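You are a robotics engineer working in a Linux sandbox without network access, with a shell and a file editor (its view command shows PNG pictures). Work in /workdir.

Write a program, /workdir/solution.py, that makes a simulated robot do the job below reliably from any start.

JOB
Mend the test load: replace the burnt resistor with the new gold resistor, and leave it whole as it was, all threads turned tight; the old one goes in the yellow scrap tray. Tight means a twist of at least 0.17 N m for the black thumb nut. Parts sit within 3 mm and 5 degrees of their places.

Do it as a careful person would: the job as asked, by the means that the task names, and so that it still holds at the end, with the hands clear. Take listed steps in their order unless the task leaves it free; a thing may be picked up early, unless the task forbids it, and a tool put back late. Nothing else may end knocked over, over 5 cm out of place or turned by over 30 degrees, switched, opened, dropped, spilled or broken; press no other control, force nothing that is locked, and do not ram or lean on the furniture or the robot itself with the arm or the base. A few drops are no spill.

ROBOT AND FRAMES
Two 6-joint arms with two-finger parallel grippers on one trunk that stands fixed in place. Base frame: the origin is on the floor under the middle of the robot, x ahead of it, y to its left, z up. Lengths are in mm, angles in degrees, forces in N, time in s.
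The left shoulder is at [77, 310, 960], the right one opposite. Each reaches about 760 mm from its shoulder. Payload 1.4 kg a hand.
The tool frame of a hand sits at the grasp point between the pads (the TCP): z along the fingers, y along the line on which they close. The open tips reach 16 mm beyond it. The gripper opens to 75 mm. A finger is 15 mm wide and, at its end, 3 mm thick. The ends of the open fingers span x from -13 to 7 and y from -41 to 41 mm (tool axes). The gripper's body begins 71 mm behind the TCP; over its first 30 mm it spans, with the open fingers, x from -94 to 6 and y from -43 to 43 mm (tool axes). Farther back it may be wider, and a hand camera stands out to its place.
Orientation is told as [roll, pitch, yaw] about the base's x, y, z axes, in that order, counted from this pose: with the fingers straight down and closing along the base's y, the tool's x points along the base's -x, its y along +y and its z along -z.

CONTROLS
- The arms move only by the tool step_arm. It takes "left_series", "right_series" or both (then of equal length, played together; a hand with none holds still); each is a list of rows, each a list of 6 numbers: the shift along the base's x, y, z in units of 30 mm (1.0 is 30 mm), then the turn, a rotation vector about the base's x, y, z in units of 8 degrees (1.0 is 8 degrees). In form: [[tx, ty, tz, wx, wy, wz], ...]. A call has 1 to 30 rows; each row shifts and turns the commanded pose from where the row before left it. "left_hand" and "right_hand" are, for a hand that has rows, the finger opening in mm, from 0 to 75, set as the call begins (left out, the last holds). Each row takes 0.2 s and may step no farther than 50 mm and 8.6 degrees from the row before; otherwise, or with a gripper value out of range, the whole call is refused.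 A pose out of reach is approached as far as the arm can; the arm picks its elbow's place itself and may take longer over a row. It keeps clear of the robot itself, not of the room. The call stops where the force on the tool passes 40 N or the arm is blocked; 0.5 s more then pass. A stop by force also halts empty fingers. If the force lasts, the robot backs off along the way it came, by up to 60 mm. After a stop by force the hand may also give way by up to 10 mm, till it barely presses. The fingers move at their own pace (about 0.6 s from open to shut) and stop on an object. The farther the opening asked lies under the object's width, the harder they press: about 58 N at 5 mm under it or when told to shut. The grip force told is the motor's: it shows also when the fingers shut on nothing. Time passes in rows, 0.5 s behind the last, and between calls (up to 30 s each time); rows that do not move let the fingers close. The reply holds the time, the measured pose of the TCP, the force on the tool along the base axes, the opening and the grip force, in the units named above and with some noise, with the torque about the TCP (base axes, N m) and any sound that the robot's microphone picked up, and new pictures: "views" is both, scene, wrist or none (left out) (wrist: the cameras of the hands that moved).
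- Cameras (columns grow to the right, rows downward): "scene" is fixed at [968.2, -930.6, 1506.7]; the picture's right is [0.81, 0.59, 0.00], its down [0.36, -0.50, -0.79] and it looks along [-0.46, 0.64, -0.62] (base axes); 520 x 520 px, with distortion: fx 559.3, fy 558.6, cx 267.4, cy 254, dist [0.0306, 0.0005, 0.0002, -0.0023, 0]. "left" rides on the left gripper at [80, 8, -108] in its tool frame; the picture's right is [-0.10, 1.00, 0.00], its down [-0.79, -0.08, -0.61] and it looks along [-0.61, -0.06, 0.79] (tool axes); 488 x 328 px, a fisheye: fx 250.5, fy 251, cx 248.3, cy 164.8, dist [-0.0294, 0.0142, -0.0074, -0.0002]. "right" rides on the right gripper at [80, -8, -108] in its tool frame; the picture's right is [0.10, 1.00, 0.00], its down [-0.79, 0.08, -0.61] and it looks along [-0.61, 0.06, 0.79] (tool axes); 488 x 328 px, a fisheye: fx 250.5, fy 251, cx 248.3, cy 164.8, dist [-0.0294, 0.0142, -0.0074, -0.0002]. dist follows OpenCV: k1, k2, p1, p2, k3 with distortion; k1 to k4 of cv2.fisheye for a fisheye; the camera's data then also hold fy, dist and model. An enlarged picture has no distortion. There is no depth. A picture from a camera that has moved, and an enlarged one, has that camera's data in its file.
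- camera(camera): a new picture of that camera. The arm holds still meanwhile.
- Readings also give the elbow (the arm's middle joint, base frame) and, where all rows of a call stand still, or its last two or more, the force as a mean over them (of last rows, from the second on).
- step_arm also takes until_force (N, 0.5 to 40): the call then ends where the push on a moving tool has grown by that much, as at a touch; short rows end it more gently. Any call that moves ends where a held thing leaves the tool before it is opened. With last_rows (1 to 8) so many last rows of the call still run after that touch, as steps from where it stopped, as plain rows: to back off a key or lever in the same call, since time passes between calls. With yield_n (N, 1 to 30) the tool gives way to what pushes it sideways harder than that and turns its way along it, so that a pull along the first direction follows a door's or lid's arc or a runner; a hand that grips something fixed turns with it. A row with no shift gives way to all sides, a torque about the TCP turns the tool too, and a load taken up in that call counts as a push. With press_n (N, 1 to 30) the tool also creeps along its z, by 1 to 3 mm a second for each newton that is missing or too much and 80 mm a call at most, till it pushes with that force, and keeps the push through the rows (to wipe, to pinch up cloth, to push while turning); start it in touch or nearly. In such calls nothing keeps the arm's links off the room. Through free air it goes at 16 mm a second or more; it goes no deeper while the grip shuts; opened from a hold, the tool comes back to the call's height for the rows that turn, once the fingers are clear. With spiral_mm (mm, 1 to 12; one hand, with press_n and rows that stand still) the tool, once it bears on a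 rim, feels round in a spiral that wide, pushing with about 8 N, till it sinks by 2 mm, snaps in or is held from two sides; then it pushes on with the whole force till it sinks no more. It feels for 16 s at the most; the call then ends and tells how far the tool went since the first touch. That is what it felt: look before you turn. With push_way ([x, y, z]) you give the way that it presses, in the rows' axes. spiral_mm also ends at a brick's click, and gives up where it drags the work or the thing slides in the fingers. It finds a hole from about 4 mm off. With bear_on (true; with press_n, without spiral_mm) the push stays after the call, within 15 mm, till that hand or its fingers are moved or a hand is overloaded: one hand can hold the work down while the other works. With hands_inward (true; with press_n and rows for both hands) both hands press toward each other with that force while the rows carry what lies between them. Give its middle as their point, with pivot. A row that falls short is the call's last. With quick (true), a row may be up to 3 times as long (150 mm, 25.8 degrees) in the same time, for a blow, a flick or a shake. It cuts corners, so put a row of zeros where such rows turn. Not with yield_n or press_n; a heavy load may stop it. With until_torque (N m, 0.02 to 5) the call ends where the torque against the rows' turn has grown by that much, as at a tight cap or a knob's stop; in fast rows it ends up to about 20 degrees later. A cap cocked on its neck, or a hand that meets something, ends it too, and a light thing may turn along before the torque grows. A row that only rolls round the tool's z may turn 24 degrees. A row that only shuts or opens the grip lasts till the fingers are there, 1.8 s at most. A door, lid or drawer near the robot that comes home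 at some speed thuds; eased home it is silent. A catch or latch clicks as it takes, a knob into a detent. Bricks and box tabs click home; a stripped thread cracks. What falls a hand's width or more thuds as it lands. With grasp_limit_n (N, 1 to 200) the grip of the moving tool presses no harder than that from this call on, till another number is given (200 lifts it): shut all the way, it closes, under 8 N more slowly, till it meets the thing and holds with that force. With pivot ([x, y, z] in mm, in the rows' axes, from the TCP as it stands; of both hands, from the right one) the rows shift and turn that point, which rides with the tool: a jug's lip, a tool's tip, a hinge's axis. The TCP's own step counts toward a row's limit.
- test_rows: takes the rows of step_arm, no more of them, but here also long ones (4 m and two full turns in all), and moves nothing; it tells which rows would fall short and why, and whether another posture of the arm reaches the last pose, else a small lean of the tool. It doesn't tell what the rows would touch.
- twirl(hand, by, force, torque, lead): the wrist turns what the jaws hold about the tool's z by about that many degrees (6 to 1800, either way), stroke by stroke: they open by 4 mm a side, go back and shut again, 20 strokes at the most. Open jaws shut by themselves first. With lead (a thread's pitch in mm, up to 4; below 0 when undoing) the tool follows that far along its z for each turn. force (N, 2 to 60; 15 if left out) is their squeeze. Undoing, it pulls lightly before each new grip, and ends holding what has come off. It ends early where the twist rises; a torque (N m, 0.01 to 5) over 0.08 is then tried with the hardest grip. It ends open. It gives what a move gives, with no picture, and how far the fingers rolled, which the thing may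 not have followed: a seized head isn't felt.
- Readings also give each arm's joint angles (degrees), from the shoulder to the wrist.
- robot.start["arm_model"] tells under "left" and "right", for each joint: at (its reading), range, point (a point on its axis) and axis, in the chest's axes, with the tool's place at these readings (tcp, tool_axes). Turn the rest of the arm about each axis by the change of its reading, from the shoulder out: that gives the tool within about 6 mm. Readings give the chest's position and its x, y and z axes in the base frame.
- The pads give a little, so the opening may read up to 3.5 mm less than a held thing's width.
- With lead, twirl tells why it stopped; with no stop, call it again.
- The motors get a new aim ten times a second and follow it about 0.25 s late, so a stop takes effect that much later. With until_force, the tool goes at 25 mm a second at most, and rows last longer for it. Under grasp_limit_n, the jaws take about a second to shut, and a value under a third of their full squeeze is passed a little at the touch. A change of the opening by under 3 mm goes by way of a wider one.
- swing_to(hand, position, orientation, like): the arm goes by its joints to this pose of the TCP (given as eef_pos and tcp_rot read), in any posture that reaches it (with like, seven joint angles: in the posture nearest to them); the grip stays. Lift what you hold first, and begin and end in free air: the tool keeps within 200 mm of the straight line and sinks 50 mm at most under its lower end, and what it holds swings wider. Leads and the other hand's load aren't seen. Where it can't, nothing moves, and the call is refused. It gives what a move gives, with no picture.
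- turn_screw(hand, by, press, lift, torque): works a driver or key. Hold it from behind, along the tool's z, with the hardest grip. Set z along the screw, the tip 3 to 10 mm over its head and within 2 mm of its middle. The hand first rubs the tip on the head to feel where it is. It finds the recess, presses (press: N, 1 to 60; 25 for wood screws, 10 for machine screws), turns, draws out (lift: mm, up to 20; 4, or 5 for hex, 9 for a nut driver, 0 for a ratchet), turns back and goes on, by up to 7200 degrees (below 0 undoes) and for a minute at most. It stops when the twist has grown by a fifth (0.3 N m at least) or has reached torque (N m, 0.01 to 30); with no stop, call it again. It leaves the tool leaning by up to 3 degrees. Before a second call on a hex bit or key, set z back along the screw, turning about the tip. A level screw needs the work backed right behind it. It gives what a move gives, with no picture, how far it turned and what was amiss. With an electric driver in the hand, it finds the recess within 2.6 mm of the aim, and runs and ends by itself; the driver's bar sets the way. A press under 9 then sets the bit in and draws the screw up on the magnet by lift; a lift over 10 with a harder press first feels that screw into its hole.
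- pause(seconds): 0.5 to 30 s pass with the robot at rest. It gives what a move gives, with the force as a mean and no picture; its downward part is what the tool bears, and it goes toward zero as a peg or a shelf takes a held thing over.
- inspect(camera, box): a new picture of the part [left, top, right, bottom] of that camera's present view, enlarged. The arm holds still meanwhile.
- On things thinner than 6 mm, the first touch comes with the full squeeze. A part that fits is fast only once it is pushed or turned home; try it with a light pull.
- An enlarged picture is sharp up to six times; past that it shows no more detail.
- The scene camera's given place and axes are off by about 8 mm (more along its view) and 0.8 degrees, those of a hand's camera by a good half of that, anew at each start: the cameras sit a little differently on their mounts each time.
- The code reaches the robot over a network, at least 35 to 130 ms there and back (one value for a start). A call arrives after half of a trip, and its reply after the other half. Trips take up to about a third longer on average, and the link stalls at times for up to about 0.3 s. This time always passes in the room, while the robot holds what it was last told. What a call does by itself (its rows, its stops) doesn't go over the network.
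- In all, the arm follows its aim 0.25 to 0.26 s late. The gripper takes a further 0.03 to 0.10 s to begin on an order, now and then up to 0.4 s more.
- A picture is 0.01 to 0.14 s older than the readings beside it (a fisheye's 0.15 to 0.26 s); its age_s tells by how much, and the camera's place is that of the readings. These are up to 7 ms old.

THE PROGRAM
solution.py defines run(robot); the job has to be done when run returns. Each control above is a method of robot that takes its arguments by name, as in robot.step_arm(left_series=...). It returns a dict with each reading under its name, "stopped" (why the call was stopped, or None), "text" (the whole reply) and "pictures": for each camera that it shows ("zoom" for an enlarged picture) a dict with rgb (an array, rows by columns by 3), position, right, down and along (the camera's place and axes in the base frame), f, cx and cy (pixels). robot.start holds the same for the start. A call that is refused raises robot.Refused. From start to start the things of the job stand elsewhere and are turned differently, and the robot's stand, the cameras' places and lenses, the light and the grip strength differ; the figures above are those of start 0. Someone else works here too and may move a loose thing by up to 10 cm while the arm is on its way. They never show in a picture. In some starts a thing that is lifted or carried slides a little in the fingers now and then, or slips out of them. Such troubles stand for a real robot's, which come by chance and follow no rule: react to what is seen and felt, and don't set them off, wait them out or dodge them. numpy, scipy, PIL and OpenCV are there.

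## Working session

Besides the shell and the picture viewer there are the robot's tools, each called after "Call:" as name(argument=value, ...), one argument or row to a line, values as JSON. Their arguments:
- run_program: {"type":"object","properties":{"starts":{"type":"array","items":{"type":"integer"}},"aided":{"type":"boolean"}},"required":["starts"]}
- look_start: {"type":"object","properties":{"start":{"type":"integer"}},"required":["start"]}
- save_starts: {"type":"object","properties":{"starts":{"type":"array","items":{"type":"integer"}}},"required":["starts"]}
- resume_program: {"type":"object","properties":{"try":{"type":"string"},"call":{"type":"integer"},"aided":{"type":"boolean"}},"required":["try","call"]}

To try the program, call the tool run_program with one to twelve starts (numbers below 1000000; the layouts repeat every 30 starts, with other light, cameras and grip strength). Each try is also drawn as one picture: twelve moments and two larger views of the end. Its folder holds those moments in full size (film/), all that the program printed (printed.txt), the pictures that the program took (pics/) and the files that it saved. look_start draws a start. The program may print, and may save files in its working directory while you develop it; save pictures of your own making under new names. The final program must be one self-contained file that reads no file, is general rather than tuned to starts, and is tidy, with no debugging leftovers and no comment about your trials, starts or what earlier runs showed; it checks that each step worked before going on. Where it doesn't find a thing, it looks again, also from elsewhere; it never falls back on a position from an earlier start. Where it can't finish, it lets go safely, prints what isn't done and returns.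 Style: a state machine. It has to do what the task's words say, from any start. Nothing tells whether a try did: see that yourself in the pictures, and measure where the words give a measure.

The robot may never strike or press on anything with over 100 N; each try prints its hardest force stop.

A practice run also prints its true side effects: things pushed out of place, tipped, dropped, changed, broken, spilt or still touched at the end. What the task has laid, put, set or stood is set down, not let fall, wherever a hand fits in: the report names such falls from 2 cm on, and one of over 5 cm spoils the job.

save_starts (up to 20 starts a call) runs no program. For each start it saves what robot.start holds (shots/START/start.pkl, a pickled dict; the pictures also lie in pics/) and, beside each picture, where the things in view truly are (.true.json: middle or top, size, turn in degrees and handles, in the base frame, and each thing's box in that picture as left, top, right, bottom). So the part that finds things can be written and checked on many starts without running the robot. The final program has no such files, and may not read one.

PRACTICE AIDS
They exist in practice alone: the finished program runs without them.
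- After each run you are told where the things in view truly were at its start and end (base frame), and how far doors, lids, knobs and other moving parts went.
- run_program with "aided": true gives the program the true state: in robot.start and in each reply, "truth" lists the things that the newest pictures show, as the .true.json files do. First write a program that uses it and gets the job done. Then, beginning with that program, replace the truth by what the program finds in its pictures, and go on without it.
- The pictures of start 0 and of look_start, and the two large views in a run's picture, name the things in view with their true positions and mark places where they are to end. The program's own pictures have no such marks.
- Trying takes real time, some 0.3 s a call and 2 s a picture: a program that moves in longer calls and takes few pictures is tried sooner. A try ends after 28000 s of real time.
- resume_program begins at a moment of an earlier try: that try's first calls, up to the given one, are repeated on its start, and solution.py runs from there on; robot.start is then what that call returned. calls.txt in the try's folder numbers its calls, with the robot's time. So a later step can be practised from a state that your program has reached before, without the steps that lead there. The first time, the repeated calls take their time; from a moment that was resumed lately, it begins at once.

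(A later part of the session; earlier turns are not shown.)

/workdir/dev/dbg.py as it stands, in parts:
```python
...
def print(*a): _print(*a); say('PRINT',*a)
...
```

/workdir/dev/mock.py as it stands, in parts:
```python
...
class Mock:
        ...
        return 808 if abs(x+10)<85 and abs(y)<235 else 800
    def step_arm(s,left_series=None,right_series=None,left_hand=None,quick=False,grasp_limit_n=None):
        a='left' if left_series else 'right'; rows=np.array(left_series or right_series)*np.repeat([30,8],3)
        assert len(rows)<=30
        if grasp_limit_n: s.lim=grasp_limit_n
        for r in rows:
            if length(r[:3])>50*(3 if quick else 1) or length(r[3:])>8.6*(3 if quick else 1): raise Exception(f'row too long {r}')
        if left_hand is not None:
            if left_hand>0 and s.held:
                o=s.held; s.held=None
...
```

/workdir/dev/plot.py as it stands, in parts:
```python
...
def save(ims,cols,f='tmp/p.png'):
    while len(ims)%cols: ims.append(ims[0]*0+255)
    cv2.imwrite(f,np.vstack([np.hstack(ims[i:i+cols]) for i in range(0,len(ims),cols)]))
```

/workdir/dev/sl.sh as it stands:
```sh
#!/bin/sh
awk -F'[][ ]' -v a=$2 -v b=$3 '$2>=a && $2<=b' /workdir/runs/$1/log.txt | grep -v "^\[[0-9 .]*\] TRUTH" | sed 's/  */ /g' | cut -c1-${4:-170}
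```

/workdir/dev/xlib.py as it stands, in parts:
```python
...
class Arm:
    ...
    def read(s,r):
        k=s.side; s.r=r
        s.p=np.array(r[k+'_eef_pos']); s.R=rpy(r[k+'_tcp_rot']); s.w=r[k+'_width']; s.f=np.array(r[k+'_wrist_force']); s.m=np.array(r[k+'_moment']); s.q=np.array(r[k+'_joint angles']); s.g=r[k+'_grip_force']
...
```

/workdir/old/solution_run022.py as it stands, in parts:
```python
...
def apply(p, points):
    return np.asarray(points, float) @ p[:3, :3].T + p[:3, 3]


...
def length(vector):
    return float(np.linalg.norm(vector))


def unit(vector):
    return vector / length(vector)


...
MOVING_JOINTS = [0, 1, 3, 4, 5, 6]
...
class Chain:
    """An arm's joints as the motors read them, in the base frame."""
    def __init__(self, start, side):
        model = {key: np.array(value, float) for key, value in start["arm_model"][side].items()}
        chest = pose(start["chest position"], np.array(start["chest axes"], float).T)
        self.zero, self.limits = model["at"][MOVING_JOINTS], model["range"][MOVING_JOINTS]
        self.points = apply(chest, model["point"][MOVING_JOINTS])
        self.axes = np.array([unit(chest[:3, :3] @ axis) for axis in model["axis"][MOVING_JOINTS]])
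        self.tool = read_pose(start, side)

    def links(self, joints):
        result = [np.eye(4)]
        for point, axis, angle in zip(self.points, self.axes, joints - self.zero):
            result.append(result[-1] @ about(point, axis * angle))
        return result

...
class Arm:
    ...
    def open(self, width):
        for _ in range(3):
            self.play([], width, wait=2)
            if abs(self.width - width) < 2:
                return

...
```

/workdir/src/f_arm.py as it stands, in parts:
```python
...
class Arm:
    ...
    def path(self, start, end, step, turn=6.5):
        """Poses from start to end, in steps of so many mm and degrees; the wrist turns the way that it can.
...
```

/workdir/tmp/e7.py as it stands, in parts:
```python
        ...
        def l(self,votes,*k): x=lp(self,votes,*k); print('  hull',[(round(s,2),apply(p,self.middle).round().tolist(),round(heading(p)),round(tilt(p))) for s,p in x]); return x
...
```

```bash
cd /workdir; python3 - <<'E'
import pickle,numpy as np,sys,glob
np.set_printoptions(precision=1,suppress=True,linewidth=200)
exec(open('old/solution_run022.py').read())
S=pickle.load(open('shots/10/start.pkl','rb')) if glob.glob('shots/10/start.pkl') else None
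print(S['arm_model']['left']['range'])
D=pickle.load(open('runs/023_start130/dbg.pkl','rb'))
k,kw,r=D['calls'][33]
print(np.array(kw['left_series'])*np.repeat([30,8],3))
print([a for a in r])
k,kw,r=D['calls'][42]
print(np.array(kw['left_series'])*np.repeat([30,8],3))
E
ls shots | tr '\n' ' '; sh dev/sl.sh 023_start100 30 40 210 | grep -v convinces | grep -v "fit " | head -30; sh dev/sl.sh 023_start100 250 262 210 | grep -v convinces | grep -v "fit " | head -30
```

```text
[[-148.0, 173.0], [-88.0, 118.0], [0.0, 0.0], [2.0, 175.0], [-88.0, 88.0], [2.0, 178.0], [-118.0, 118.0]]
[[-3.3 -0.3 -0.7 -0.5  0.  -0.2]
 [ 0.   0.   0.  -0.  -0.  -0. ]
 [-1.  -2.1 -1.1 -0.9 -1.9  5.3]
 [-4.  -2.4 -1.2 -0.9 -1.3  4.6]
 [-4.  -2.4 -1.2 -0.8 -1.4  4.6]
 [-4.3 -0.4 -1.3  0.  -1.4  4.8]
 [-3.9 -3.6 -1.2 -0.5 -1.6  4.3]
 [-3.9 -2.6 -1.1 -0.4 -1.6  4.6]
 [-4.  -2.7 -1.2 -0.3 -1.6  4.6]
 [-3.9 -2.7 -1.2 -0.2 -1.7  4.6]
 [-3.8 -2.7 -1.1 -0.1 -1.7  4.6]
 [-3.8 -2.9 -1.1  0.1 -1.7  4.6]
 [-3.7 -2.9 -1.1  0.2 -1.7  4.6]
 [-0.  -0.   0.  -0.  -0.  -0. ]]
['stopped', 'clock', 'left_eef_pos', 'left_tcp_rot', 'left_wrist_force', 'left_moment', 'left_width', 'left_grip_force', 'left_joint angles', 'left_elbow', 'left hand out of reach, approached as far as the arm can', 'right_eef_pos', 'right_tcp_rot', 'right_wrist_force', 'right_moment', 'right_width', 'right_grip_force', 'right_joint angles', 'right_elbow', "left joints allow a turn about the tool's z of", 'chest position', 'chest axes', 'truth']
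[[ 4.8  2.   2.7 -0.6  1.4 -4.6]
 [ 0.7  2.1  0.  -0.3  2.2 -4. ]
 [ 3.7  2.3  0.9 -0.2  1.5 -4. ]
 [-0.   0.   0.   0.   0.  -0. ]
 [ 3.5 -1.5  1.1  0.5  1.1  5.7]
 [ 3.2 -2.   1.   0.   1.1  5.1]
 [ 3.5 -2.   1.  -0.1  1.1  5.1]
 [ 3.6 -1.9  1.  -0.2  1.   5.1]
 [ 3.5 -1.9  0.9 -0.2  1.   5.1]
 [ 3.5 -1.8  1.  -0.4  1.   5.1]
 [ 3.6 -1.8  0.9 -0.5  0.9  5.1]
 [ 3.5 -1.8  0.9 -0.5  0.9  5.1]
 [ 3.5 -0.7  0.8 -0.6  0.8  5.4]
 [ 3.5 -1.4  0.9 -0.7  0.8  5.2]
 [ 3.5 -2.6  0.9 -1.1  0.7  5.1]
 [ 3.5 -2.6  0.9 -1.2  0.7  5.1]
 [ 0.   0.  -0.   0.  -0.   0. ]]
0 1 10 100 102 103 104 108 109 11 111 112 114 116 117 118 119 12 13 14 15 16 17 18 19 2 20 21 22 23 24 25 26 27 28 29 3 4 5 6 62 63 64 65 66 68 7 70 72 73 74 76 78 79 8 80 81 82 86 87 88 89 9 90 91 92 93 94 96 98 [31 53.3] SEE left thumb nut (array([-0.5, 72.6, 65.2]), 3, 0) TRUE [([0.0, 72.0, 63.0], -90.0, 0), ([0.0, -72.0, 63.0], -90.0, 0)]
[31 53.3] STATE unscrew | take off the left thumb nut tries 0.25
[32 56.6] travel.go at [-91.8 30.8 193.9] [-10. 4. -4.] err [ 9.1 7.1 4.1 -3.9 4.1 -10.9] F [ 0.2 0.5 -1.4] M [-0.01 0.03 -0.05] w 0.0 39.1
[34 62.7] travel.go at [ 8.6 80.2 100.4] [-120. 18. -2.] err [ 9.5 7. 3.7 4.4 -0.3 -10.8] F [ 1.8 -0.7 0.7] M [-0.03 0.01 0.05] w 44.4 0.1
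[34 62.7] PRINT Could not take off the left thumb nut: the arm did not get where it was sent
[34 62.7] STATE recover | take off the left thumb nut tries 1.25
[35 63.8] recover.relax at [ 9.1 80.9 100.5] [-120. 18. -2.] err [ 0.5 0.7 0.1 -0.1 0.1 0. ] F [-0.9 -1.1 0.6] M [-0.01 0.05 0.02] w 44.4 0.1
[36 65.3] recover.go at [ 9. 82. 129.6] [-120. 18. -2.] err [-0.1 1.2 -0.4 -0.1 -0. -0.3] F [ 0.4 -0.1 -1.7] M [ 0. -0.01 0. ] w 44.4 0.1
[36 65.3] STATE begin | take off the left thumb nut tries 1.25
[36 65.3] STATE take_out | take off the left thumb nut tries 1.5
[37 70.2] travel.go at [-54. 92.7 143.5] [-20. 8. 0.] err [-2.1 2.2 -1.5 0.3 0.3 0. ] F [ 2.1 -1.7 0.8] M [-0.02 0. -0.03] w 44.4 0.1
[39 70.2] SEE left thumb nut (array([-0.4, 72.3, 64.4]), 0, 0) TRUE [([0.0, 72.0, 63.0], -90.0, 0), ([0.0, -72.0, 63.0], -90.0, 0)]
[39 70.2] STATE unscrew | take off the left thumb nut tries 1.5
[40 72.8] travel.go at [-100.2 24.8 189.6] [-0. 8. 0.] err [-0.2 -0.1 -0.4 0. 0.1 -0.4] F [-2.6 1.2 -1.5] M [-0.04 -0.07 -0.01] w 0.0 38.8
[250 537.5] OUT right thumb nut [-32.59 4.16] False TRUE [([-1.0, 132.0, 15.0], 12.0, 0), ([97.0, 129.0, 12.0], 152.0, 90)]
[251 541.8] travel.go at [-92.6 255.7 151.4] [-37. 12. 0.] err [ 0.8 0.3 1.1 0.1 0. -0.1] F [-1.3 -0.8 -2. ] M [0.06 0. 0.03] w 74.9 0.0
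[253 544.9] travel.go at [-124.9 231.8 139.5] [ 2. 26. 0.] err [ 9.2 7.2 3.7 -0.1 3.8 -10.3] F [1. 2. 0.4] M [ 0. 0.04 -0.03] w 74.9 0.1
[255 549.0] travel.go at [-75.3 222.6 154.2] [53. 8. -3.] err [ 8.7 7.3 4.2 -4.7 -0.4 -9.8] F [-2.2 -0.8 -1.5] M [ 0.03 -0.04 -0.02] w 74.9 0.1
[256 549.0] OUT right thumb nut [-72.75 239.62] False TRUE [([-1.0, 132.0, 15.0], 12.0, 0), ([97.0, 129.0, 12.0], 152.0, 90)]
[257 563.3] travel.go at [-125.8 145.2 153. ] [-80. 8. -3.] err [ 7.8 6.9 2.9 2.8 4.2 -10. ] F [ 1. -0.4 0.6] M [ 0. -0.02 0.02] w 74.9 0.1
[259 567.6] travel.go at [-167.4 142.3 141.3] [-37. 24. -0.] err [ 16.4 8.5 5.8 2.6 5.4 -16.6] F [1.1 0.8 1.4] M [-0.02 0.06 -0.03] w 74.9 0.1
[259 567.6] PRINT Could not take off the right thumb nut: the arm did not get where it was sent
[259 567.6] STATE recover | take off the right thumb nut tries 2.5
[260 568.7] recover.relax at [-165.8 142.2 141.8] [-37. 24. -0.] err [ 1.6 -0.1 0.4 -0.3 -0.2 0.2] F [ 0.1 0.9 -1.3] M [0.03 0.04 0.01] w 74.9 0.0
[261 569.7] recover.go at [-162.2 141.3 143.4] [-36. 25. -1.] err [ 3.5 -0.8 1.6 -0.7 -0.6 0. ] F [-1.7 -0.9 -2. ] M [0.02 0.02 0.03] w 74.9 0.1
[261 569.7] STATE begin | take off the right thumb nut tries 2.5
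[261 569.7] STATE take_out | take off the right thumb nut tries 2.75
[262 572.6] travel.go at [ -2.6 140.3 161.4] [-8. 9. 0.] err [ 2.6 0.8 1.3 0.1 -0.9 0.4] F [-3.1 0.1 -1.6] M [-0.08 0.01 -0.02] w 74.9 0.1
```

```bash
cd /workdir; python3 - <<'E'
import pickle,numpy as np,sys,glob,collections
np.set_printoptions(precision=1,suppress=True,linewidth=200)
keys=collections.Counter(); J=[]
for p in sorted(glob.glob('runs/0[12]*/dbg.pkl')):
    if int(p[5:8])<15: continue
    try: D=pickle.load(open(p,'rb'))
    except Exception as e: print(p,e); continue
    for n,(k,kw,r) in enumerate(D['calls'],1):
        for a in r: keys[a]+=1
        hit=[a for a in r if 'reach' in a]
        if hit: print(p[5:-8],n,r['left_joint angles'],r['left_eef_pos'],hit[0][:5],r[hit[0]], r['stopped'])
        elif 'left_joint angles' in r and k=='step_arm': J.append(r['left_joint angles'])
print(keys)
J=np.array(J); print(J.min(0),J.max(0)); np.save('tmp/J.npy',J)
print(J[np.argsort(-J[:,3])[:25]])
E
```

```text
017_start21 25 [1.4, -33.9, 0.0, 138.1, 50.6, 94.2, 2.6] [247.7, 305.4, 941.4] left  row 13 (row 13: the arm would meet the robot's body; short by 4.0 mm and 4.0 degrees) None
018_start21 25 [1.7, -34.1, 0.0, 138.2, 50.4, 94.4, 2.7] [248.1, 305.2, 941.8] left  row 13 (row 13: the arm would meet the robot's body; short by 4.0 mm and 4.0 degrees) None
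018_start8 56 [20.0, -42.3, 0.0, 140.0, 53.1, 79.5, -15.1] [216.0, 222.8, 952.2] left  row 13 (row 13: the arm would meet the robot's body; short by 5.0 mm and 5.0 degrees) None
018_start8 78 [19.9, -41.1, 0.0, 140.7, 52.5, 78.2, -16.2] [214.9, 220.6, 945.8] left  row 13 (row 13: the arm would meet the robot's body; short by 5.0 mm and 5.0 degrees) None
019_start51 25 [1.6, -33.8, 0.0, 138.4, 50.1, 94.3, 2.6] [248.5, 305.0, 939.8] left  row 13 (row 13: the arm would meet the robot's body; short by 4.0 mm and 4.0 degrees) None
023_start100 25 [-8.1, -38.5, 0.0, 138.7, 54.9, 85.0, -12.9] [228.6, 319.1, 945.9] left  row 12 (row 12: the arm would meet the robot's body; short by 5.0 mm and 5.0 degrees) None
023_start100 253 [-9.6, -37.9, 0.0, 138.3, 53.7, 88.1, -9.6] [232.6, 331.1, 947.6] left  row 12 (row 12: the arm would meet the robot's body; short by 5.0 mm and 5.0 degrees) None
023_start100 259 [21.0, -43.3, 0.0, 138.9, 61.3, 83.7, -17.2] [192.9, 243.2, 950.1] left  row 18 (row 18: the arm would meet the robot's body; short by 7.0 mm and 4.0 degrees) None
023_start100 441 [-1.7, -19.1, 0.0, 136.4, 55.0, 91.5, 2.8] [227.5, 307.1, 906.5] left  row 15 (row 15: the arm would meet the robot's body; short by 5.0 mm and 1.0 degrees) None
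023_start130 25 [-7.8, -38.3, 0.0, 138.5, 55.1, 85.3, -12.2] [228.8, 318.6, 946.5] left  row 11 (row 11: the arm would meet the robot's body; short by 3.0 mm and 3.0 degrees) None
023_start130 34 [-7.7, -38.4, 0.0, 138.6, 54.9, 85.3, -12.6] [229.3, 318.8, 946.3] left  row 11 (row 11: the arm would meet the robot's body; short by 3.0 mm and 3.0 degrees) None
023_start130 41 [-7.8, -37.8, 0.0, 138.1, 55.1, 85.0, -11.7] [229.9, 317.6, 947.1] left  row 11 (row 11: the arm would meet the robot's body; short by 3.0 mm and 3.0 degrees) None
023_start130 50 [-7.3, -38.1, 0.0, 138.5, 54.7, 85.4, -12.3] [230.2, 317.8, 946.2] left  row 11 (row 11: the arm would meet the robot's body; short by 4.0 mm and 4.0 degrees) None
023_start130 57 [-8.1, -38.1, 0.0, 138.0, 55.8, 85.0, -12.0] [227.3, 318.6, 947.8] left  row 11 (row 11: the arm would meet the robot's body; short by 3.0 mm and 3.0 degrees) None
023_start130 66 [-8.0, -38.5, 0.0, 138.8, 54.5, 85.1, -12.2] [230.1, 318.8, 946.1] left  row 11 (row 11: the arm would meet the robot's body; short by 3.0 mm and 3.0 degrees) None
023_start130 73 [-8.1, -38.0, 0.0, 138.5, 54.5, 85.0, -12.2] [231.1, 318.9, 946.1] left  row 11 (row 11: the arm would meet the robot's body; short by 4.0 mm and 3.0 degrees) None
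023_start130 80 [-7.4, -38.1, 0.0, 137.9, 55.4, 85.5, -11.2] [229.8, 317.7, 948.9] left  row 11 (row 11: the arm would meet the robot's body; short by 3.0 mm and 3.0 degrees) None
Counter({'stopped': 38921, 'truth': 38921, 'clock': 27929, 'left_eef_pos': 27929, 'left_tcp_rot': 27929, 'left_wrist_force': 27929, 'left_moment': 27929, 'left_width': 27929, 'left_grip_force': 27929, 'left_joint angles': 27929, 'left_elbow': 27929, 'right_eef_pos': 27929, 'right_tcp_rot': 27929, 'right_wrist_force': 27929, 'right_moment': 27929, 'right_width': 27929, 'right_grip_force': 27929, 'right_joint angles': 27929, 'right_elbow': 27929, 'chest position': 27929, 'chest axes': 27929, "left joints allow a turn about the tool's z of": 27891, 'head pan, tilt': 4264, 'taken': 1680, 'left_mean force': 1480, 'right_mean force': 1480, '0.71 times; it has an f, cx and cy of its own': 153, '0.72 times; it has an f, cx and cy of its own': 145, '0.70 times; it has an f, cx and cy of its own': 131, '0.73 times; it has an f, cx and cy of its own': 121, '1.53 times; it has an f, cx and cy of its own': 118, '1.52 times; it has an f, cx and cy of its own': 117, '0.74 times; it has an f, cx and cy of its own': 100, '0.75 times; it has an f, cx and cy of its own': 93, '0.69 times; it has an f, cx and cy of its own': 91, '1.54 times; it has an f, cx and cy of its own': 86, 'heard': 81, '6.55 times; it has an f, cx and cy of its own': 75, '1.76 times; it has an f, cx and cy of its own': 70, '1.77 times; it has an f, cx and cy of its own': 67, '1.68 times; it has an f, cx and cy of its own': 65, '1.75 times; it has an f, cx and cy of its own': 63, '0.97 times; it has an f, cx and cy of its own': 62, '0.98 times; it has an f, cx and cy of its own': 62, '1.74 times; it has an f, cx and cy of its own': 61, '1.82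 times; it has an f, cx and cy of its own': 60, '1.45 times; it has an f, cx and cy of its own': 60, '1.55 times; it has an f, cx and cy of its own': 60, '1.46 times; it has an f, cx and cy of its own': 57, '0.76 times; it has an f, cx and cy of its own': 55, '1.81 times; it has an f, cx and cy of its own': 54, '6.54 times; it has an f, cx and cy of its own': 54, '2.21 times; it has an f, cx and cy of its own': 53, '1.79 times; it has an f, cx and cy of its own': 52, '1.67 times; it has an f, cx and cy of its own': 51, '1.84 times; it has an f, cx and cy of its own': 51, '1.73 times; it has an f, cx and cy of its own': 50, '1.70 times; it has an f, cx and cy of its own': 50, '1.78 times; it has an f, cx and cy of its own': 49, '1.66 times; it has an f, cx and cy of its own': 49, '1.85 times; it has an f, cx and cy of its own': 49, '1.72 times; it has an f, cx and cy of its own': 48, '0.99 times; it has an f, cx and cy of its own': 48, '1.65 times; it has an f, cx and cy of its own': 48, '1.44 times; it has an f, cx and cy of its own': 47, '1.80 times; it has an f, cx and cy of its own': 47, '1.01 times; it has an f, cx and cy of its own': 45, '6.57 times; it has an f, cx and cy of its own': 45, '1.69 times; it has an f, cx and cy of its own': 45, '1.02 times; it has an f, cx and cy of its own': 44, '0.94 times; it has an f, cx and cy of its own': 43, '1.83 times; it has an f, cx and cy of its own': 43, '1.89 times; it has an f, cx and cy of its own': 43, '2.22 times; it has an f, cx and cy of its own': 41, '1.56 times; it has an f, cx and cy of its own': 41, '6.58 times; it has an f, cx and cy of its own': 41, '1.86 times; it has an f, cx and cy of its own': 41, '1.03 times; it has an f, cx and cy of its own': 40, '3.25 times; it has an f, cx and cy of its own': 39, "right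 joints allow a turn about the tool's z of": 38, '0.90 times; it has an f, cx and cy of its own': 38, '1.87 times; it has an f, cx and cy of its own': 38, '0.93 times; it has an f, cx and cy of its own': 38, '1.60 times; it has an f, cx and cy of its own': 38, '0.68 times; it has an f, cx and cy of its own': 38, '1.71 times; it has an f, cx and cy of its own': 38, '0.95 times; it has an f, cx and cy of its own': 37, '1.88 times; it has an f, cx and cy of its own': 36, '2.09 times; it has an f, cx and cy of its own': 36, '0.92 times; it has an f, cx and cy of its own': 34, '1.63 times; it has an f, cx and cy of its own': 34, '1.00 times; it has an f, cx and cy of its own': 33, '1.90 times; it has an f, cx and cy of its own': 33, '1.04 times; it has an f, cx and cy of its own': 33, '1.62 times; it has an f, cx and cy of its own': 33, '2.26 times; it has an f, cx and cy of its own': 33, '1.43 times; it has an f, cx and cy of its own': 33, '0.96 times; it has an f, cx and cy of its own': 31, '2.20 times; it has an f, cx and cy of its own': 31, '1.30 times; it has an f, cx and cy of its own': 29, '1.91 times; it has an f, cx and cy of its own': 29, '1.28 times; it has an f, cx and cy of its own': 29, '3.29 times; it has an f, cx and cy of its own': 29, '0.91 times; it has an f, cx and cy of its own': 29, '1.47 times; it has an f, cx and cy of its own': 29, '5.92 times; it has an f, cx and cy of its own': 29, '6.53 times; it has an f, cx and cy of its own': 29, '6.52 times; it has an f, cx and cy of its own': 28, '1.06 times; it has an f, cx and cy of its own': 28, '2.46 times; it has an f, cx and cy of its own': 27, '0.81 times; it has an f, cx and cy of its own': 27, '2.25 times; it has an f, cx and cy of its own': 27, '1.51 times; it has an f, cx and cy of its own': 27, '1.42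 times; it has an f, cx and cy of its own': 27, '1.64 times; it has an f, cx and cy of its own': 26, '1.92 times; it has an f, cx and cy of its own': 26, '1.61 times; it has an f, cx and cy of its own': 26, '3.39 times; it has an f, cx and cy of its own': 26, '2.19 times; it has an f, cx and cy of its own': 26, '2.00 times; it has an f, cx and cy of its own': 26, '2.07 times; it has an f, cx and cy of its own': 26, '1.59 times; it has an f, cx and cy of its own': 26, '2.28 times; it has an f, cx and cy of its own': 25, '2.18 times; it has an f, cx and cy of its own': 25, '2.56 times; it has an f, cx and cy of its own': 25, '6.59 times; it has an f, cx and cy of its own': 25, '1.05 times; it has an f, cx and cy of its own': 25, '3.20 times; it has an f, cx and cy of its own': 25, '3.19 times; it has an f, cx and cy of its own': 25, '2.10 times; it has an f, cx and cy of its own': 25, '1.34 times; it has an f, cx and cy of its own': 24, '0.82 times; it has an f, cx and cy of its own': 24, '3.27 times; it has an f, cx and cy of its own': 24, '2.32 times; it has an f, cx and cy of its own': 24, '2.38 times; it has an f, cx and cy of its own': 24, '3.23 times; it has an f, cx and cy of its own': 24, '2.11 times; it has an f, cx and cy of its own': 24, '2.58 times; it has an f, cx and cy of its own': 23, '1.99 times; it has an f, cx and cy of its own': 23, '3.35 times; it has an f, cx and cy of its own': 23, '2.30 times; it has an f, cx and cy of its own': 23, '1.38 times; it has an f, cx and cy of its own': 22, '0.80 times; it has an f, cx and cy of its own': 22, '1.13 times; it has an f, cx and cy of its own': 22, '2.06 times; it has an f, cx and cy of its own': 22, '0.87 times; it has an f, cx and cy of its own': 22, '2.14 times; it has an f, cx and cy of its own': 22, '5.06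 times; it has an f, cx and cy of its own': 22, '1.09 times; it has an f, cx and cy of its own': 22, '3.07 times; it has an f, cx and cy of its own': 22, '2.01 times; it has an f, cx and cy of its own': 22, '1.31 times; it has an f, cx and cy of its own': 22, '1.57 times; it has an f, cx and cy of its own': 22, '3.33 times; it has an f, cx and cy of its own': 22, '6.04 times; it has an f, cx and cy of its own': 21, '1.36 times; it has an f, cx and cy of its own': 21, '0.88 times; it has an f, cx and cy of its own': 21, '0.85 times; it has an f, cx and cy of its own': 21, '1.19 times; it has an f, cx and cy of its own': 21, '0.89 times; it has an f, cx and cy of its own': 21, '2.04 times; it has an f, cx and cy of its own': 21, '2.15 times; it has an f, cx and cy of its own': 21, '2.02 times; it has an f, cx and cy of its own': 21, '2.03 times; it has an f, cx and cy of its own': 21, '2.41 times; it has an f, cx and cy of its own': 21, '0.84 times; it has an f, cx and cy of its own': 21, '1.58 times; it has an f, cx and cy of its own': 20, '1.11 times; it has an f, cx and cy of its own': 20, '0.77 times; it has an f, cx and cy of its own': 20, '2.31 times; it has an f, cx and cy of its own': 20, '5.59 times; it has an f, cx and cy of its own': 20, '1.14 times; it has an f, cx and cy of its own': 20, '5.49 times; it has an f, cx and cy of its own': 20, '3.31 times; it has an f, cx and cy of its own': 20, '2.39 times; it has an f, cx and cy of its own': 20, '1.94 times; it has an f, cx and cy of its own': 20, '1.96 times; it has an f, cx and cy of its own': 19, '1.40 times; it has an f, cx and cy of its own': 19, '2.34 times; it has an f, cx and cy of its own': 19, '1.93 times; it has an f, cx and cy of its own': 19, '0.83 times; it has an f, cx and cy of its own': 19, '1.20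 times; it has an f, cx and cy of its own': 19, '0.79 times; it has an f, cx and cy of its own': 19, '2.33 times; it has an f, cx and cy of its own': 19, '2.17 times; it has an f, cx and cy of its own': 19, '3.57 times; it has an f, cx and cy of its own': 19, '2.27 times; it has an f, cx and cy of its own': 19, '2.16 times; it has an f, cx and cy of its own': 19, '2.24 times; it has an f, cx and cy of its own': 19, '5.85 times; it has an f, cx and cy of its own': 19, '0.86 times; it has an f, cx and cy of its own': 18, '1.10 times; it has an f, cx and cy of its own': 18, '1.08 times; it has an f, cx and cy of its own': 18, '5.41 times; it has an f, cx and cy of its own': 18, '1.39 times; it has an f, cx and cy of its own': 18, '1.29 times; it has an f, cx and cy of its own': 18, '2.13 times; it has an f, cx and cy of its own': 18, '1.41 times; it has an f, cx and cy of its own': 18, '2.29 times; it has an f, cx and cy of its own': 18, '3.14 times; it has an f, cx and cy of its own': 18, '2.23 times; it has an f, cx and cy of its own': 18, '3.36 times; it has an f, cx and cy of its own': 18, '3.75 times; it has an f, cx and cy of its own': 18, '2.53 times; it has an f, cx and cy of its own': 17, '1.07 times; it has an f, cx and cy of its own': 17, '5.54 times; it has an f, cx and cy of its own': 17, '3.21 times; it has an f, cx and cy of its own': 17, '2.37 times; it has an f, cx and cy of its own': 17, '1.27 times; it has an f, cx and cy of its own': 17, '2.52 times; it has an f, cx and cy of its own': 17, '3.16 times; it has an f, cx and cy of its own': 17, '3.17 times; it has an f, cx and cy of its own': 17, '2.36 times; it has an f, cx and cy of its own': 17, '2.64 times; it has an f, cx and cy of its own': 17, '3.30 times; it has an f, cx and cy of its own': 17, 'left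 hand out of reach, approached as far as the arm can': 17, '1.16 times; it has an f, cx and cy of its own': 16, '2.12 times; it has an f, cx and cy of its own': 16, '1.97 times; it has an f, cx and cy of its own': 16, '3.18 times; it has an f, cx and cy of its own': 16, '3.55 times; it has an f, cx and cy of its own': 16, '1.48 times; it has an f, cx and cy of its own': 16, '3.34 times; it has an f, cx and cy of its own': 16, '5.65 times; it has an f, cx and cy of its own': 16, '1.35 times; it has an f, cx and cy of its own': 16, '1.17 times; it has an f, cx and cy of its own': 15, '1.33 times; it has an f, cx and cy of its own': 15, '2.05 times; it has an f, cx and cy of its own': 15, '3.52 times; it has an f, cx and cy of its own': 15, '5.45 times; it has an f, cx and cy of its own': 15, '5.27 times; it has an f, cx and cy of its own': 15, '2.44 times; it has an f, cx and cy of its own': 15, '3.08 times; it has an f, cx and cy of its own': 15, '1.12 times; it has an f, cx and cy of its own': 15, '2.42 times; it has an f, cx and cy of its own': 15, '2.71 times; it has an f, cx and cy of its own': 15, '1.95 times; it has an f, cx and cy of its own': 15, '3.22 times; it has an f, cx and cy of its own': 15, '5.95 times; it has an f, cx and cy of its own': 15, '3.41 times; it has an f, cx and cy of its ow< truncated 6791 characters >x and cy of its own': 8, '5.30 times; it has an f, cx and cy of its own': 8, '6.14 times; it has an f, cx and cy of its own': 8, '2.91 times; it has an f, cx and cy of its own': 8, '5.74 times; it has an f, cx and cy of its own': 8, '5.70 times; it has an f, cx and cy of its own': 8, '4.25 times; it has an f, cx and cy of its own': 8, '5.09 times; it has an f, cx and cy of its own': 8, '5.29 times; it has an f, cx and cy of its own': 8, '5.36 times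; it has an f, cx and cy of its own': 8, '3.54 times; it has an f, cx and cy of its own': 8, '3.26 times; it has an f, cx and cy of its own': 8, '2.68 times; it has an f, cx and cy of its own': 8, '0.56 times; it has an f, cx and cy of its own': 7, '2.78 times; it has an f, cx and cy of its own': 7, '1.21 times; it has an f, cx and cy of its own': 7, '2.77 times; it has an f, cx and cy of its own': 7, '6.30 times; it has an f, cx and cy of its own': 7, '5.10 times; it has an f, cx and cy of its own': 7, '5.60 times; it has an f, cx and cy of its own': 7, '6.20 times; it has an f, cx and cy of its own': 7, '4.05 times; it has an f, cx and cy of its own': 7, '6.45 times; it has an f, cx and cy of its own': 7, '3.61 times; it has an f, cx and cy of its own': 7, '6.09 times; it has an f, cx and cy of its own': 7, '2.63 times; it has an f, cx and cy of its own': 7, '2.87 times; it has an f, cx and cy of its own': 7, '3.76 times; it has an f, cx and cy of its own': 7, '2.89 times; it has an f, cx and cy of its own': 7, '5.69 times; it has an f, cx and cy of its own': 7, '5.68 times; it has an f, cx and cy of its own': 7, '2.69 times; it has an f, cx and cy of its own': 7, '3.72 times; it has an f, cx and cy of its own': 7, '5.72 times; it has an f, cx and cy of its own': 7, '5.94 times; it has an f, cx and cy of its own': 7, '3.58 times; it has an f, cx and cy of its own': 7, '2.83 times; it has an f, cx and cy of its own': 7, '5.79 times; it has an f, cx and cy of its own': 6, '5.55 times; it has an f, cx and cy of its own': 6, '5.82 times; it has an f, cx and cy of its own': 6, '5.43 times; it has an f, cx and cy of its own': 6, '2.95 times; it has an f, cx and cy of its own': 6, '6.40 times; it has an f, cx and cy of its own': 6, '4.97 times; it has an f, cx and cy of its own':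 6, '5.03 times; it has an f, cx and cy of its own': 6, '3.95 times; it has an f, cx and cy of its own': 6, '3.92 times; it has an f, cx and cy of its own': 6, '2.96 times; it has an f, cx and cy of its own': 6, '3.94 times; it has an f, cx and cy of its own': 6, '4.06 times; it has an f, cx and cy of its own': 6, '5.20 times; it has an f, cx and cy of its own': 6, '6.47 times; it has an f, cx and cy of its own': 6, '5.48 times; it has an f, cx and cy of its own': 6, '2.75 times; it has an f, cx and cy of its own': 6, '3.88 times; it has an f, cx and cy of its own': 6, '3.63 times; it has an f, cx and cy of its own': 6, '2.66 times; it has an f, cx and cy of its own': 6, '5.98 times; it has an f, cx and cy of its own': 6, '4.51 times; it has an f, cx and cy of its own': 6, '4.26 times; it has an f, cx and cy of its own': 6, '5.12 times; it has an f, cx and cy of its own': 6, '5.61 times; it has an f, cx and cy of its own': 6, '2.72 times; it has an f, cx and cy of its own': 6, '5.76 times; it has an f, cx and cy of its own': 6, '6.21 times; it has an f, cx and cy of its own': 6, '0.55 times; it has an f, cx and cy of its own': 5, '4.44 times; it has an f, cx and cy of its own': 5, '5.87 times; it has an f, cx and cy of its own': 5, '5.89 times; it has an f, cx and cy of its own': 5, '3.71 times; it has an f, cx and cy of its own': 5, '5.38 times; it has an f, cx and cy of its own': 5, '5.26 times; it has an f, cx and cy of its own': 5, '2.90 times; it has an f, cx and cy of its own': 5, '2.97 times; it has an f, cx and cy of its own': 5, '5.11 times; it has an f, cx and cy of its own': 5, '3.97 times; it has an f, cx and cy of its own': 5, '5.63 times; it has an f, cx and cy of its own': 5, '5.34 times; it has an f, cx and cy of its own': 5, '5.51 times; it has an f, cx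 and cy of its own': 5, '3.03 times; it has an f, cx and cy of its own': 5, '5.42 times; it has an f, cx and cy of its own': 5, '3.78 times; it has an f, cx and cy of its own': 5, '3.91 times; it has an f, cx and cy of its own': 5, '4.55 times; it has an f, cx and cy of its own': 5, '4.60 times; it has an f, cx and cy of its own': 5, '5.52 times; it has an f, cx and cy of its own': 5, '5.22 times; it has an f, cx and cy of its own': 5, '5.16 times; it has an f, cx and cy of its own': 5, '3.60 times; it has an f, cx and cy of its own': 5, '4.38 times; it has an f, cx and cy of its own': 5, '3.79 times; it has an f, cx and cy of its own': 5, '4.69 times; it has an f, cx and cy of its own': 5, '3.69 times; it has an f, cx and cy of its own': 5, '4.59 times; it has an f, cx and cy of its own': 5, '2.99 times; it has an f, cx and cy of its own': 5, '2.49 times; it has an f, cx and cy of its own': 5, '4.65 times; it has an f, cx and cy of its own': 5, '4.53 times; it has an f, cx and cy of its own': 5, '3.67 times; it has an f, cx and cy of its own': 5, '5.67 times; it has an f, cx and cy of its own': 5, '5.99 times; it has an f, cx and cy of its own': 5, '5.58 times; it has an f, cx and cy of its own': 5, '3.89 times; it has an f, cx and cy of its own': 5, '4.41 times; it has an f, cx and cy of its own': 4, '6.05 times; it has an f, cx and cy of its own': 4, '0.64 times; it has an f, cx and cy of its own': 4, '2.79 times; it has an f, cx and cy of its own': 4, '5.66 times; it has an f, cx and cy of its own': 4, '5.17 times; it has an f, cx and cy of its own': 4, '3.96 times; it has an f, cx and cy of its own': 4, '2.94 times; it has an f, cx and cy of its own': 4, '4.10 times; it has an f, cx and cy of its own': 4, '4.91 times; it has an f, cx and cy of its own': 4, '0.62 times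; it has an f, cx and cy of its own': 4, '4.29 times; it has an f, cx and cy of its own': 4, '5.25 times; it has an f, cx and cy of its own': 4, '6.32 times; it has an f, cx and cy of its own': 4, '6.19 times; it has an f, cx and cy of its own': 4, '4.54 times; it has an f, cx and cy of its own': 4, '5.00 times; it has an f, cx and cy of its own': 4, '3.51 times; it has an f, cx and cy of its own': 4, '4.17 times; it has an f, cx and cy of its own': 4, '5.75 times; it has an f, cx and cy of its own': 4, '4.28 times; it has an f, cx and cy of its own': 4, '4.45 times; it has an f, cx and cy of its own': 4, '5.07 times; it has an f, cx and cy of its own': 4, '5.32 times; it has an f, cx and cy of its own': 4, '2.98 times; it has an f, cx and cy of its own': 4, '3.11 times; it has an f, cx and cy of its own': 4, '4.49 times; it has an f, cx and cy of its own': 4, '4.47 times; it has an f, cx and cy of its own': 4, '3.28 times; it has an f, cx and cy of its own': 4, '2.84 times; it has an f, cx and cy of its own': 4, '6.43 times; it has an f, cx and cy of its own': 4, '5.90 times; it has an f, cx and cy of its own': 4, '4.64 times; it has an f, cx and cy of its own': 4, '6.64 times; it has an f, cx and cy of its own': 4, '0.57 times; it has an f, cx and cy of its own': 3, '0.60 times; it has an f, cx and cy of its own': 3, '6.35 times; it has an f, cx and cy of its own': 3, '5.80 times; it has an f, cx and cy of its own': 3, '5.53 times; it has an f, cx and cy of its own': 3, '4.11 times; it has an f, cx and cy of its own': 3, '4.03 times; it has an f, cx and cy of its own': 3, '6.31 times; it has an f, cx and cy of its own': 3, '2.92 times; it has an f, cx and cy of its own': 3, '4.85 times; it has an f, cx and cy of its own': 3, '4.90 times; it has an f, cx and cy of its own':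 3, '0.61 times; it has an f, cx and cy of its own': 3, '0.63 times; it has an f, cx and cy of its own': 3, '6.08 times; it has an f, cx and cy of its own': 3, '4.35 times; it has an f, cx and cy of its own': 3, '4.56 times; it has an f, cx and cy of its own': 3, '6.15 times; it has an f, cx and cy of its own': 3, '3.01 times; it has an f, cx and cy of its own': 3, '2.82 times; it has an f, cx and cy of its own': 3, '5.08 times; it has an f, cx and cy of its own': 3, '2.80 times; it has an f, cx and cy of its own': 3, '3.99 times; it has an f, cx and cy of its own': 3, '4.07 times; it has an f, cx and cy of its own': 3, '4.80 times; it has an f, cx and cy of its own': 3, '4.81 times; it has an f, cx and cy of its own': 3, '3.80 times; it has an f, cx and cy of its own': 3, '3.81 times; it has an f, cx and cy of its own': 3, '4.50 times; it has an f, cx and cy of its own': 3, '2.48 times; it has an f, cx and cy of its own': 3, '4.04 times; it has an f, cx and cy of its own': 3, '5.15 times; it has an f, cx and cy of its own': 3, '2.86 times; it has an f, cx and cy of its own': 3, '6.60 times; it has an f, cx and cy of its own': 3, 'stopped in row 15 (left hand)': 3, '4.61 times; it has an f, cx and cy of its own': 3, '0.53 times; it has an f, cx and cy of its own': 2, '0.54 times; it has an f, cx and cy of its own': 2, '4.43 times; it has an f, cx and cy of its own': 2, '0.59 times; it has an f, cx and cy of its own': 2, '4.93 times; it has an f, cx and cy of its own': 2, '5.97 times; it has an f, cx and cy of its own': 2, '4.98 times; it has an f, cx and cy of its own': 2, '0.66 times; it has an f, cx and cy of its own': 2, '5.23 times; it has an f, cx and cy of its own': 2, '0.65 times; it has an f, cx and cy of its own': 2, '6.26 times; it has an f, cx and cy of its own':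 2, '6.25 times; it has an f, cx and cy of its own': 2, '4.40 times; it has an f, cx and cy of its own': 2, '4.22 times; it has an f, cx and cy of its own': 2, '6.23 times; it has an f, cx and cy of its own': 2, '4.13 times; it has an f, cx and cy of its own': 2, '6.39 times; it has an f, cx and cy of its own': 2, '4.30 times; it has an f, cx and cy of its own': 2, '4.09 times; it has an f, cx and cy of its own': 2, '6.24 times; it has an f, cx and cy of its own': 2, '3.77 times; it has an f, cx and cy of its own': 2, '4.36 times; it has an f, cx and cy of its own': 2, '6.65 times; it has an f, cx and cy of its own': 2, '4.77 times; it has an f, cx and cy of its own': 2, '3.82 times; it has an f, cx and cy of its own': 2, '4.27 times; it has an f, cx and cy of its own': 2, '4.84 times; it has an f, cx and cy of its own': 2, '4.46 times; it has an f, cx and cy of its own': 2, '2.88 times; it has an f, cx and cy of its own': 2, '4.82 times; it has an f, cx and cy of its own': 2, '4.74 times; it has an f, cx and cy of its own': 2, '4.37 times; it has an f, cx and cy of its own': 2, '4.70 times; it has an f, cx and cy of its own': 2, '4.68 times; it has an f, cx and cy of its own': 2, '4.95 times; it has an f, cx and cy of its own': 2, '5.62 times; it has an f, cx and cy of its own': 2, 'stopped in row 1 (left hand)': 2, '5.31 times; it has an f, cx and cy of its own': 2, '5.14 times; it has an f, cx and cy of its own': 2, '2.85 times; it has an f, cx and cy of its own': 2, 'stopped in row 11 (left hand)': 2, '5.19 times; it has an f, cx and cy of its own': 2, '2.93 times; it has an f, cx and cy of its own': 2, '5.35 times; it has an f, cx and cy of its own': 2, '4.52 times; it has an f, cx and cy of its own': 2, '4.57 times; it has an f, cx and cy of its own': 2, '4.66 times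; it has an f, cx and cy of its own': 2, '4.39 times; it has an f, cx and cy of its own': 1, '6.36 times; it has an f, cx and cy of its own': 1, '0.52 times; it has an f, cx and cy of its own': 1, '0.58 times; it has an f, cx and cy of its own': 1, 'stopped in row 8 (left hand)': 1, '4.86 times; it has an f, cx and cy of its own': 1, '2.67 times; it has an f, cx and cy of its own': 1, '4.73 times; it has an f, cx and cy of its own': 1, '5.05 times; it has an f, cx and cy of its own': 1, '6.33 times; it has an f, cx and cy of its own': 1, '4.42 times; it has an f, cx and cy of its own': 1, 'stopped in row 25 (left hand)': 1, '6.38 times; it has an f, cx and cy of its own': 1, 'stopped in row 17 (left hand)': 1, '6.22 times; it has an f, cx and cy of its own': 1, '4.18 times; it has an f, cx and cy of its own': 1, '6.34 times; it has an f, cx and cy of its own': 1, '4.33 times; it has an f, cx and cy of its own': 1, '6.27 times; it has an f, cx and cy of its own': 1, '4.76 times; it has an f, cx and cy of its own': 1, '6.62 times; it has an f, cx and cy of its own': 1, '4.08 times; it has an f, cx and cy of its own': 1, '4.72 times; it has an f, cx and cy of its own': 1, '4.78 times; it has an f, cx and cy of its own': 1, '3.00 times; it has an f, cx and cy of its own': 1, '4.32 times; it has an f, cx and cy of its own': 1, '6.17 times; it has an f, cx and cy of its own': 1, '4.34 times; it has an f, cx and cy of its own': 1, '4.19 times; it has an f, cx and cy of its own': 1, '4.79 times; it has an f, cx and cy of its own': 1, '4.31 times; it has an f, cx and cy of its own': 1, '4.21 times; it has an f, cx and cy of its own': 1, '4.20 times; it has an f, cx and cy of its own': 1, '4.16 times; it has an f, cx and cy of its own': 1, '6.61 times; it has an f, cx and cy of its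 own': 1, '4.48 times; it has an f, cx and cy of its own': 1, '5.44 times; it has an f, cx and cy of its own': 1, 'stopped in row 22 (left hand)': 1, '4.12 times; it has an f, cx and cy of its own': 1, 'stopped in row 4 (left hand)': 1, '4.23 times; it has an f, cx and cy of its own': 1, '6.07 times; it has an f, cx and cy of its own': 1, '6.16 times; it has an f, cx and cy of its own': 1, '4.24 times; it has an f, cx and cy of its own': 1, '4.92 times; it has an f, cx and cy of its own': 1, '4.94 times; it has an f, cx and cy of its own': 1, '6.28 times; it has an f, cx and cy of its own': 1, '4.87 times; it has an f, cx and cy of its own': 1, '6.06 times; it has an f, cx and cy of its own': 1})
[ -59.8  -43.1    0.    21.7  -31.8   43.  -112.3] [ 68.6  67.4   0.  152.   88.  136.7 111.3]
[[  3.2   6.2   0.  152.  -27.7  70.7 -18. ]
 [  3.3   6.    0.  151.8 -27.3  70.7 -18. ]
 [  3.3   6.    0.  151.8 -27.3  70.7 -18. ]
 [  3.1   5.7   0.  151.7 -26.4  70.9 -18.1]
 [  3.2   5.4   0.  151.5 -25.6  71.  -18.1]
 [  3.1   4.6   0.  151.2 -24.6  71.  -18.1]
 [  3.1   4.1   0.  151.  -23.8  71.  -18.1]
 [  3.2   3.6   0.  150.9 -23.3  71.  -18.1]
 [-15.8  -8.2   0.  150.8  20.2  73.2 -42.5]
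 [-16.   -8.    0.  150.8  19.9  73.1 -42.5]
 [  5.6   9.2   0.  150.6 -31.8  85.7  -1.1]
 [  5.6   9.2   0.  150.6 -31.8  85.7  -1.1]
 [-15.9  -8.    0.  150.6  20.2  73.1 -42.4]
 [  5.5   9.4   0.  150.6 -31.7  85.7  -1.1]
 [  5.5   8.9   0.  150.5 -30.6  85.7  -1.1]
 [-15.9  -7.9   0.  150.5  20.2  73.1 -42.4]
 [-15.9  -8.6   0.  150.5  20.8  73.2 -42.5]
 [-24.    3.1   0.  150.4 -10.5  52.  -40.4]
 [  5.5   8.5   0.  150.3 -29.7  85.7  -1.1]
 [-16.   -9.    0.  150.3  21.5  73.2 -42.5]
 [-24.    3.    0.  150.3 -10.5  51.9 -40.4]
 [-23.8   2.9   0.  150.3 -10.5  52.2 -40.4]
 [-23.9   2.5   0.  150.2  -9.2  52.6 -40.5]
 [  5.5   8.1   0.  150.1 -28.8  85.7  -1.1]
 [-16.1  -9.5   0.  150.1  22.2  73.2 -42.5]]
```

```bash
cd /workdir; cat > tmp/self.py <<'E'
import pickle,numpy as np,sys,glob,collections
np.set_printoptions(precision=1,suppress=True,linewidth=200)
exec(open('old/solution_run022.py').read())
rows=[]
for p in sorted(glob.glob('runs/0[12]*/dbg.pkl')):
    if int(p[5:8])<15: continue
    D=pickle.load(open(p,'rb')); lay=int(p.split('start')[1].split('/')[0].split('_')[0])%30
    S=pickle.load(open(f'shots/{lay}/start.pkl','rb')); ch=Chain(S,'left')
    for n,(k,kw,r) in enumerate(D['calls'],1):
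        if k!='step_arm' or 'left_series' not in kw: continue
        j=np.array(r['left_joint angles'])[MOVING_JOINTS]
        if j[2]<115: continue
        L=ch.links(j); T=L[-1]@ch.tool; cam=apply(T,np.array([80,8,-108.]))
        sh=apply(L[1],ch.points[1]); el=apply(L[2],ch.points[2]); u=unit(el-sh); t=np.clip((cam-sh)@u,0,length(el-sh))
        rows.append([any('reach' in a for a in r),lay,length((cam-ch.points[0])[:2]),cam[2]-sh[2],length(cam-sh-t*u),t,*j])
R=np.array(rows); np.save('tmp/R.npy',R)
print(ch.points)
print(R[R[:,0]==1][[0,2,4,5,6,7,8,9,10]]); Q=R[R[:,0]==0]; print(); print(Q[np.argsort(Q[:,4])][:60:3])
print([(d,(Q[:,4]<d).sum()) for d in (60,70,80,90,100,110)])
E
python3 tmp/self.py
```

```text
[[  60.1  300.1  919.2]
 [  80.1  300.1  960.1]
 [ 103.2  300.1 1223.1]
 [ 351.3  300.  1268.8]
 [ 391.1  300.  1195. ]
 [ 351.8  300.1 1159.5]]
[[  1.   21.   68.9  45.   65.8  10.2   1.4 -33.9 138.1  50.6  94.2   2.6]
 [  1.    8.   65.   43.6  64.4   6.5  20.  -42.3 140.   53.1  79.5 -15.1]
 [  1.   21.   69.6  43.4  65.5   8.7   1.6 -33.8 138.4  50.1  94.3   2.6]
 [  1.   10.   64.4  49.5  66.9  15.8  -8.1 -38.5 138.7  54.9  85.  -12.9]
 [  1.   10.   65.3  50.4  67.7  15.5  -9.6 -37.9 138.3  53.7  88.1  -9.6]
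 [  1.   10.   52.2  56.5  63.   30.1  21.  -43.3 138.9  61.3  83.7 -17.2]
 [  1.   10.   73.9  42.6  64.9  22.6  -1.7 -19.1 136.4  55.   91.5   2.8]
 [  1.   10.   63.6  50.3  66.6  16.9  -7.8 -38.3 138.5  55.1  85.3 -12.2]
 [  1.   10.   64.4  49.9  67.1  16.2  -7.7 -38.4 138.6  54.9  85.3 -12.6]]

[[  0.   10.   53.   56.4  63.5  29.3  20.7 -43.1 138.8  61.   83.5 -17.2]
 [  0.   10.   71.2  50.9  65.8  29.9   9.5 -20.4 135.2  57.3  91.    2.3]
 [  0.   10.   71.2  51.5  66.   30.3   5.9 -20.5 135.1  57.4  91.4   2.6]
 [  0.   10.   71.5  51.6  66.2  30.7   6.1 -20.2 135.   57.5  91.7   2.9]
 [  0.   10.   71.6  51.6  66.4  30.4   5.9 -20.4 135.   57.4  91.5   2.5]
 [  0.   10.   71.9  51.9  66.7  30.8   5.9 -20.2 134.9  57.5  91.4   2.2]
 [  0.   10.   72.2  52.1  67.   30.9   9.6 -20.2 134.8  57.5  91.2   2.6]
 [  0.   10.   63.1  52.6  67.3  18.7  -7.4 -38.1 137.9  55.4  85.5 -11.3]
 [  0.   10.   64.5  51.8  67.8  17.7  -7.4 -37.6 137.9  55.2  84.8 -11.7]
 [  0.   29.   79.5  45.4  70.   26.6  -8.4 -16.6 134.8  55.7  92.4   2.6]
 [  0.   10.   86.7  45.4  76.7  25.1  15.4 -16.1 133.7  54.7  91.8   4.5]
 [  0.    8.   96.5  38.5  85.7   0.   35.9 -33.2 137.8  42.7  85.3  -3.1]
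 [  0.    8.   97.   40.7  87.1   0.   37.3 -32.9 137.2  43.   86.6  -1.6]
 [  0.   21.  104.6  41.2  90.2  27.1 -27.9  -9.3 130.9  53.6  92.6   3.6]
 [  0.   21.  105.9  48.1  92.7  33.3   0.1  -9.5 129.4  55.3  92.8   5.3]
 [  0.   23.  107.   35.3  94.1   0.   33.4 -23.2 135.1  44.4  85.6  -3.7]
 [  0.   21.  108.1  38.6  96.2   0.    9.2 -25.3 134.9  43.2  96.6   5.7]
 [  0.   10.  110.8 -35.5  97.5   0.   -3.2 -13.9 146.8  25.4  93.5   4.6]
 [  0.   10.  113.5 -35.5 100.    0.   -2.9 -13.2 146.3  25.2  93.7   4.6]
 [  0.   10.   65.6 112.4 100.5  69.8  -8.5 -34.9 122.9  67.6  84.5 -12.1]]
[(60, np.int64(0)), (70, np.int64(27)), (80, np.int64(31)), (90, np.int64(39)), (100, np.int64(54)), (110, np.int64(123))]
```

```bash
cd /workdir; cat > tmp/mont.py <<'E'
import sys,glob,os
from PIL import Image,ImageDraw
run=sys.argv[1]; want=list(map(int,sys.argv[2:]))
calls=[int(l.split()[0]) for l in open(f'runs/{run}/calls.txt') if l.split()[-1] in('inspect','camera')]
files=[f for f in sorted(glob.glob(f'runs/{run}/pics/*.png')) if not os.path.basename(f).startswith('000')]
print(len(calls),len(files)); m=dict(zip(calls,files))
W,H=420,300; cols=3
out=Image.new('RGB',(W*cols,H*((len(want)+cols-1)//cols)))
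for i,n in enumerate(want):
    im=Image.open(m[n]).convert('RGB'); im.thumbnail((W,H)); ImageDraw.Draw(im).text((4,4),str(n),fill='yellow'); out.paste(im,(i%cols*W,i//cols*H))
out.save('tmp/a.jpg',quality=90)
E
python3 tmp/mont.py 022_start129 617 629 632 638 639 641 644 654 656 664 666 673
```

```text
185 185
```

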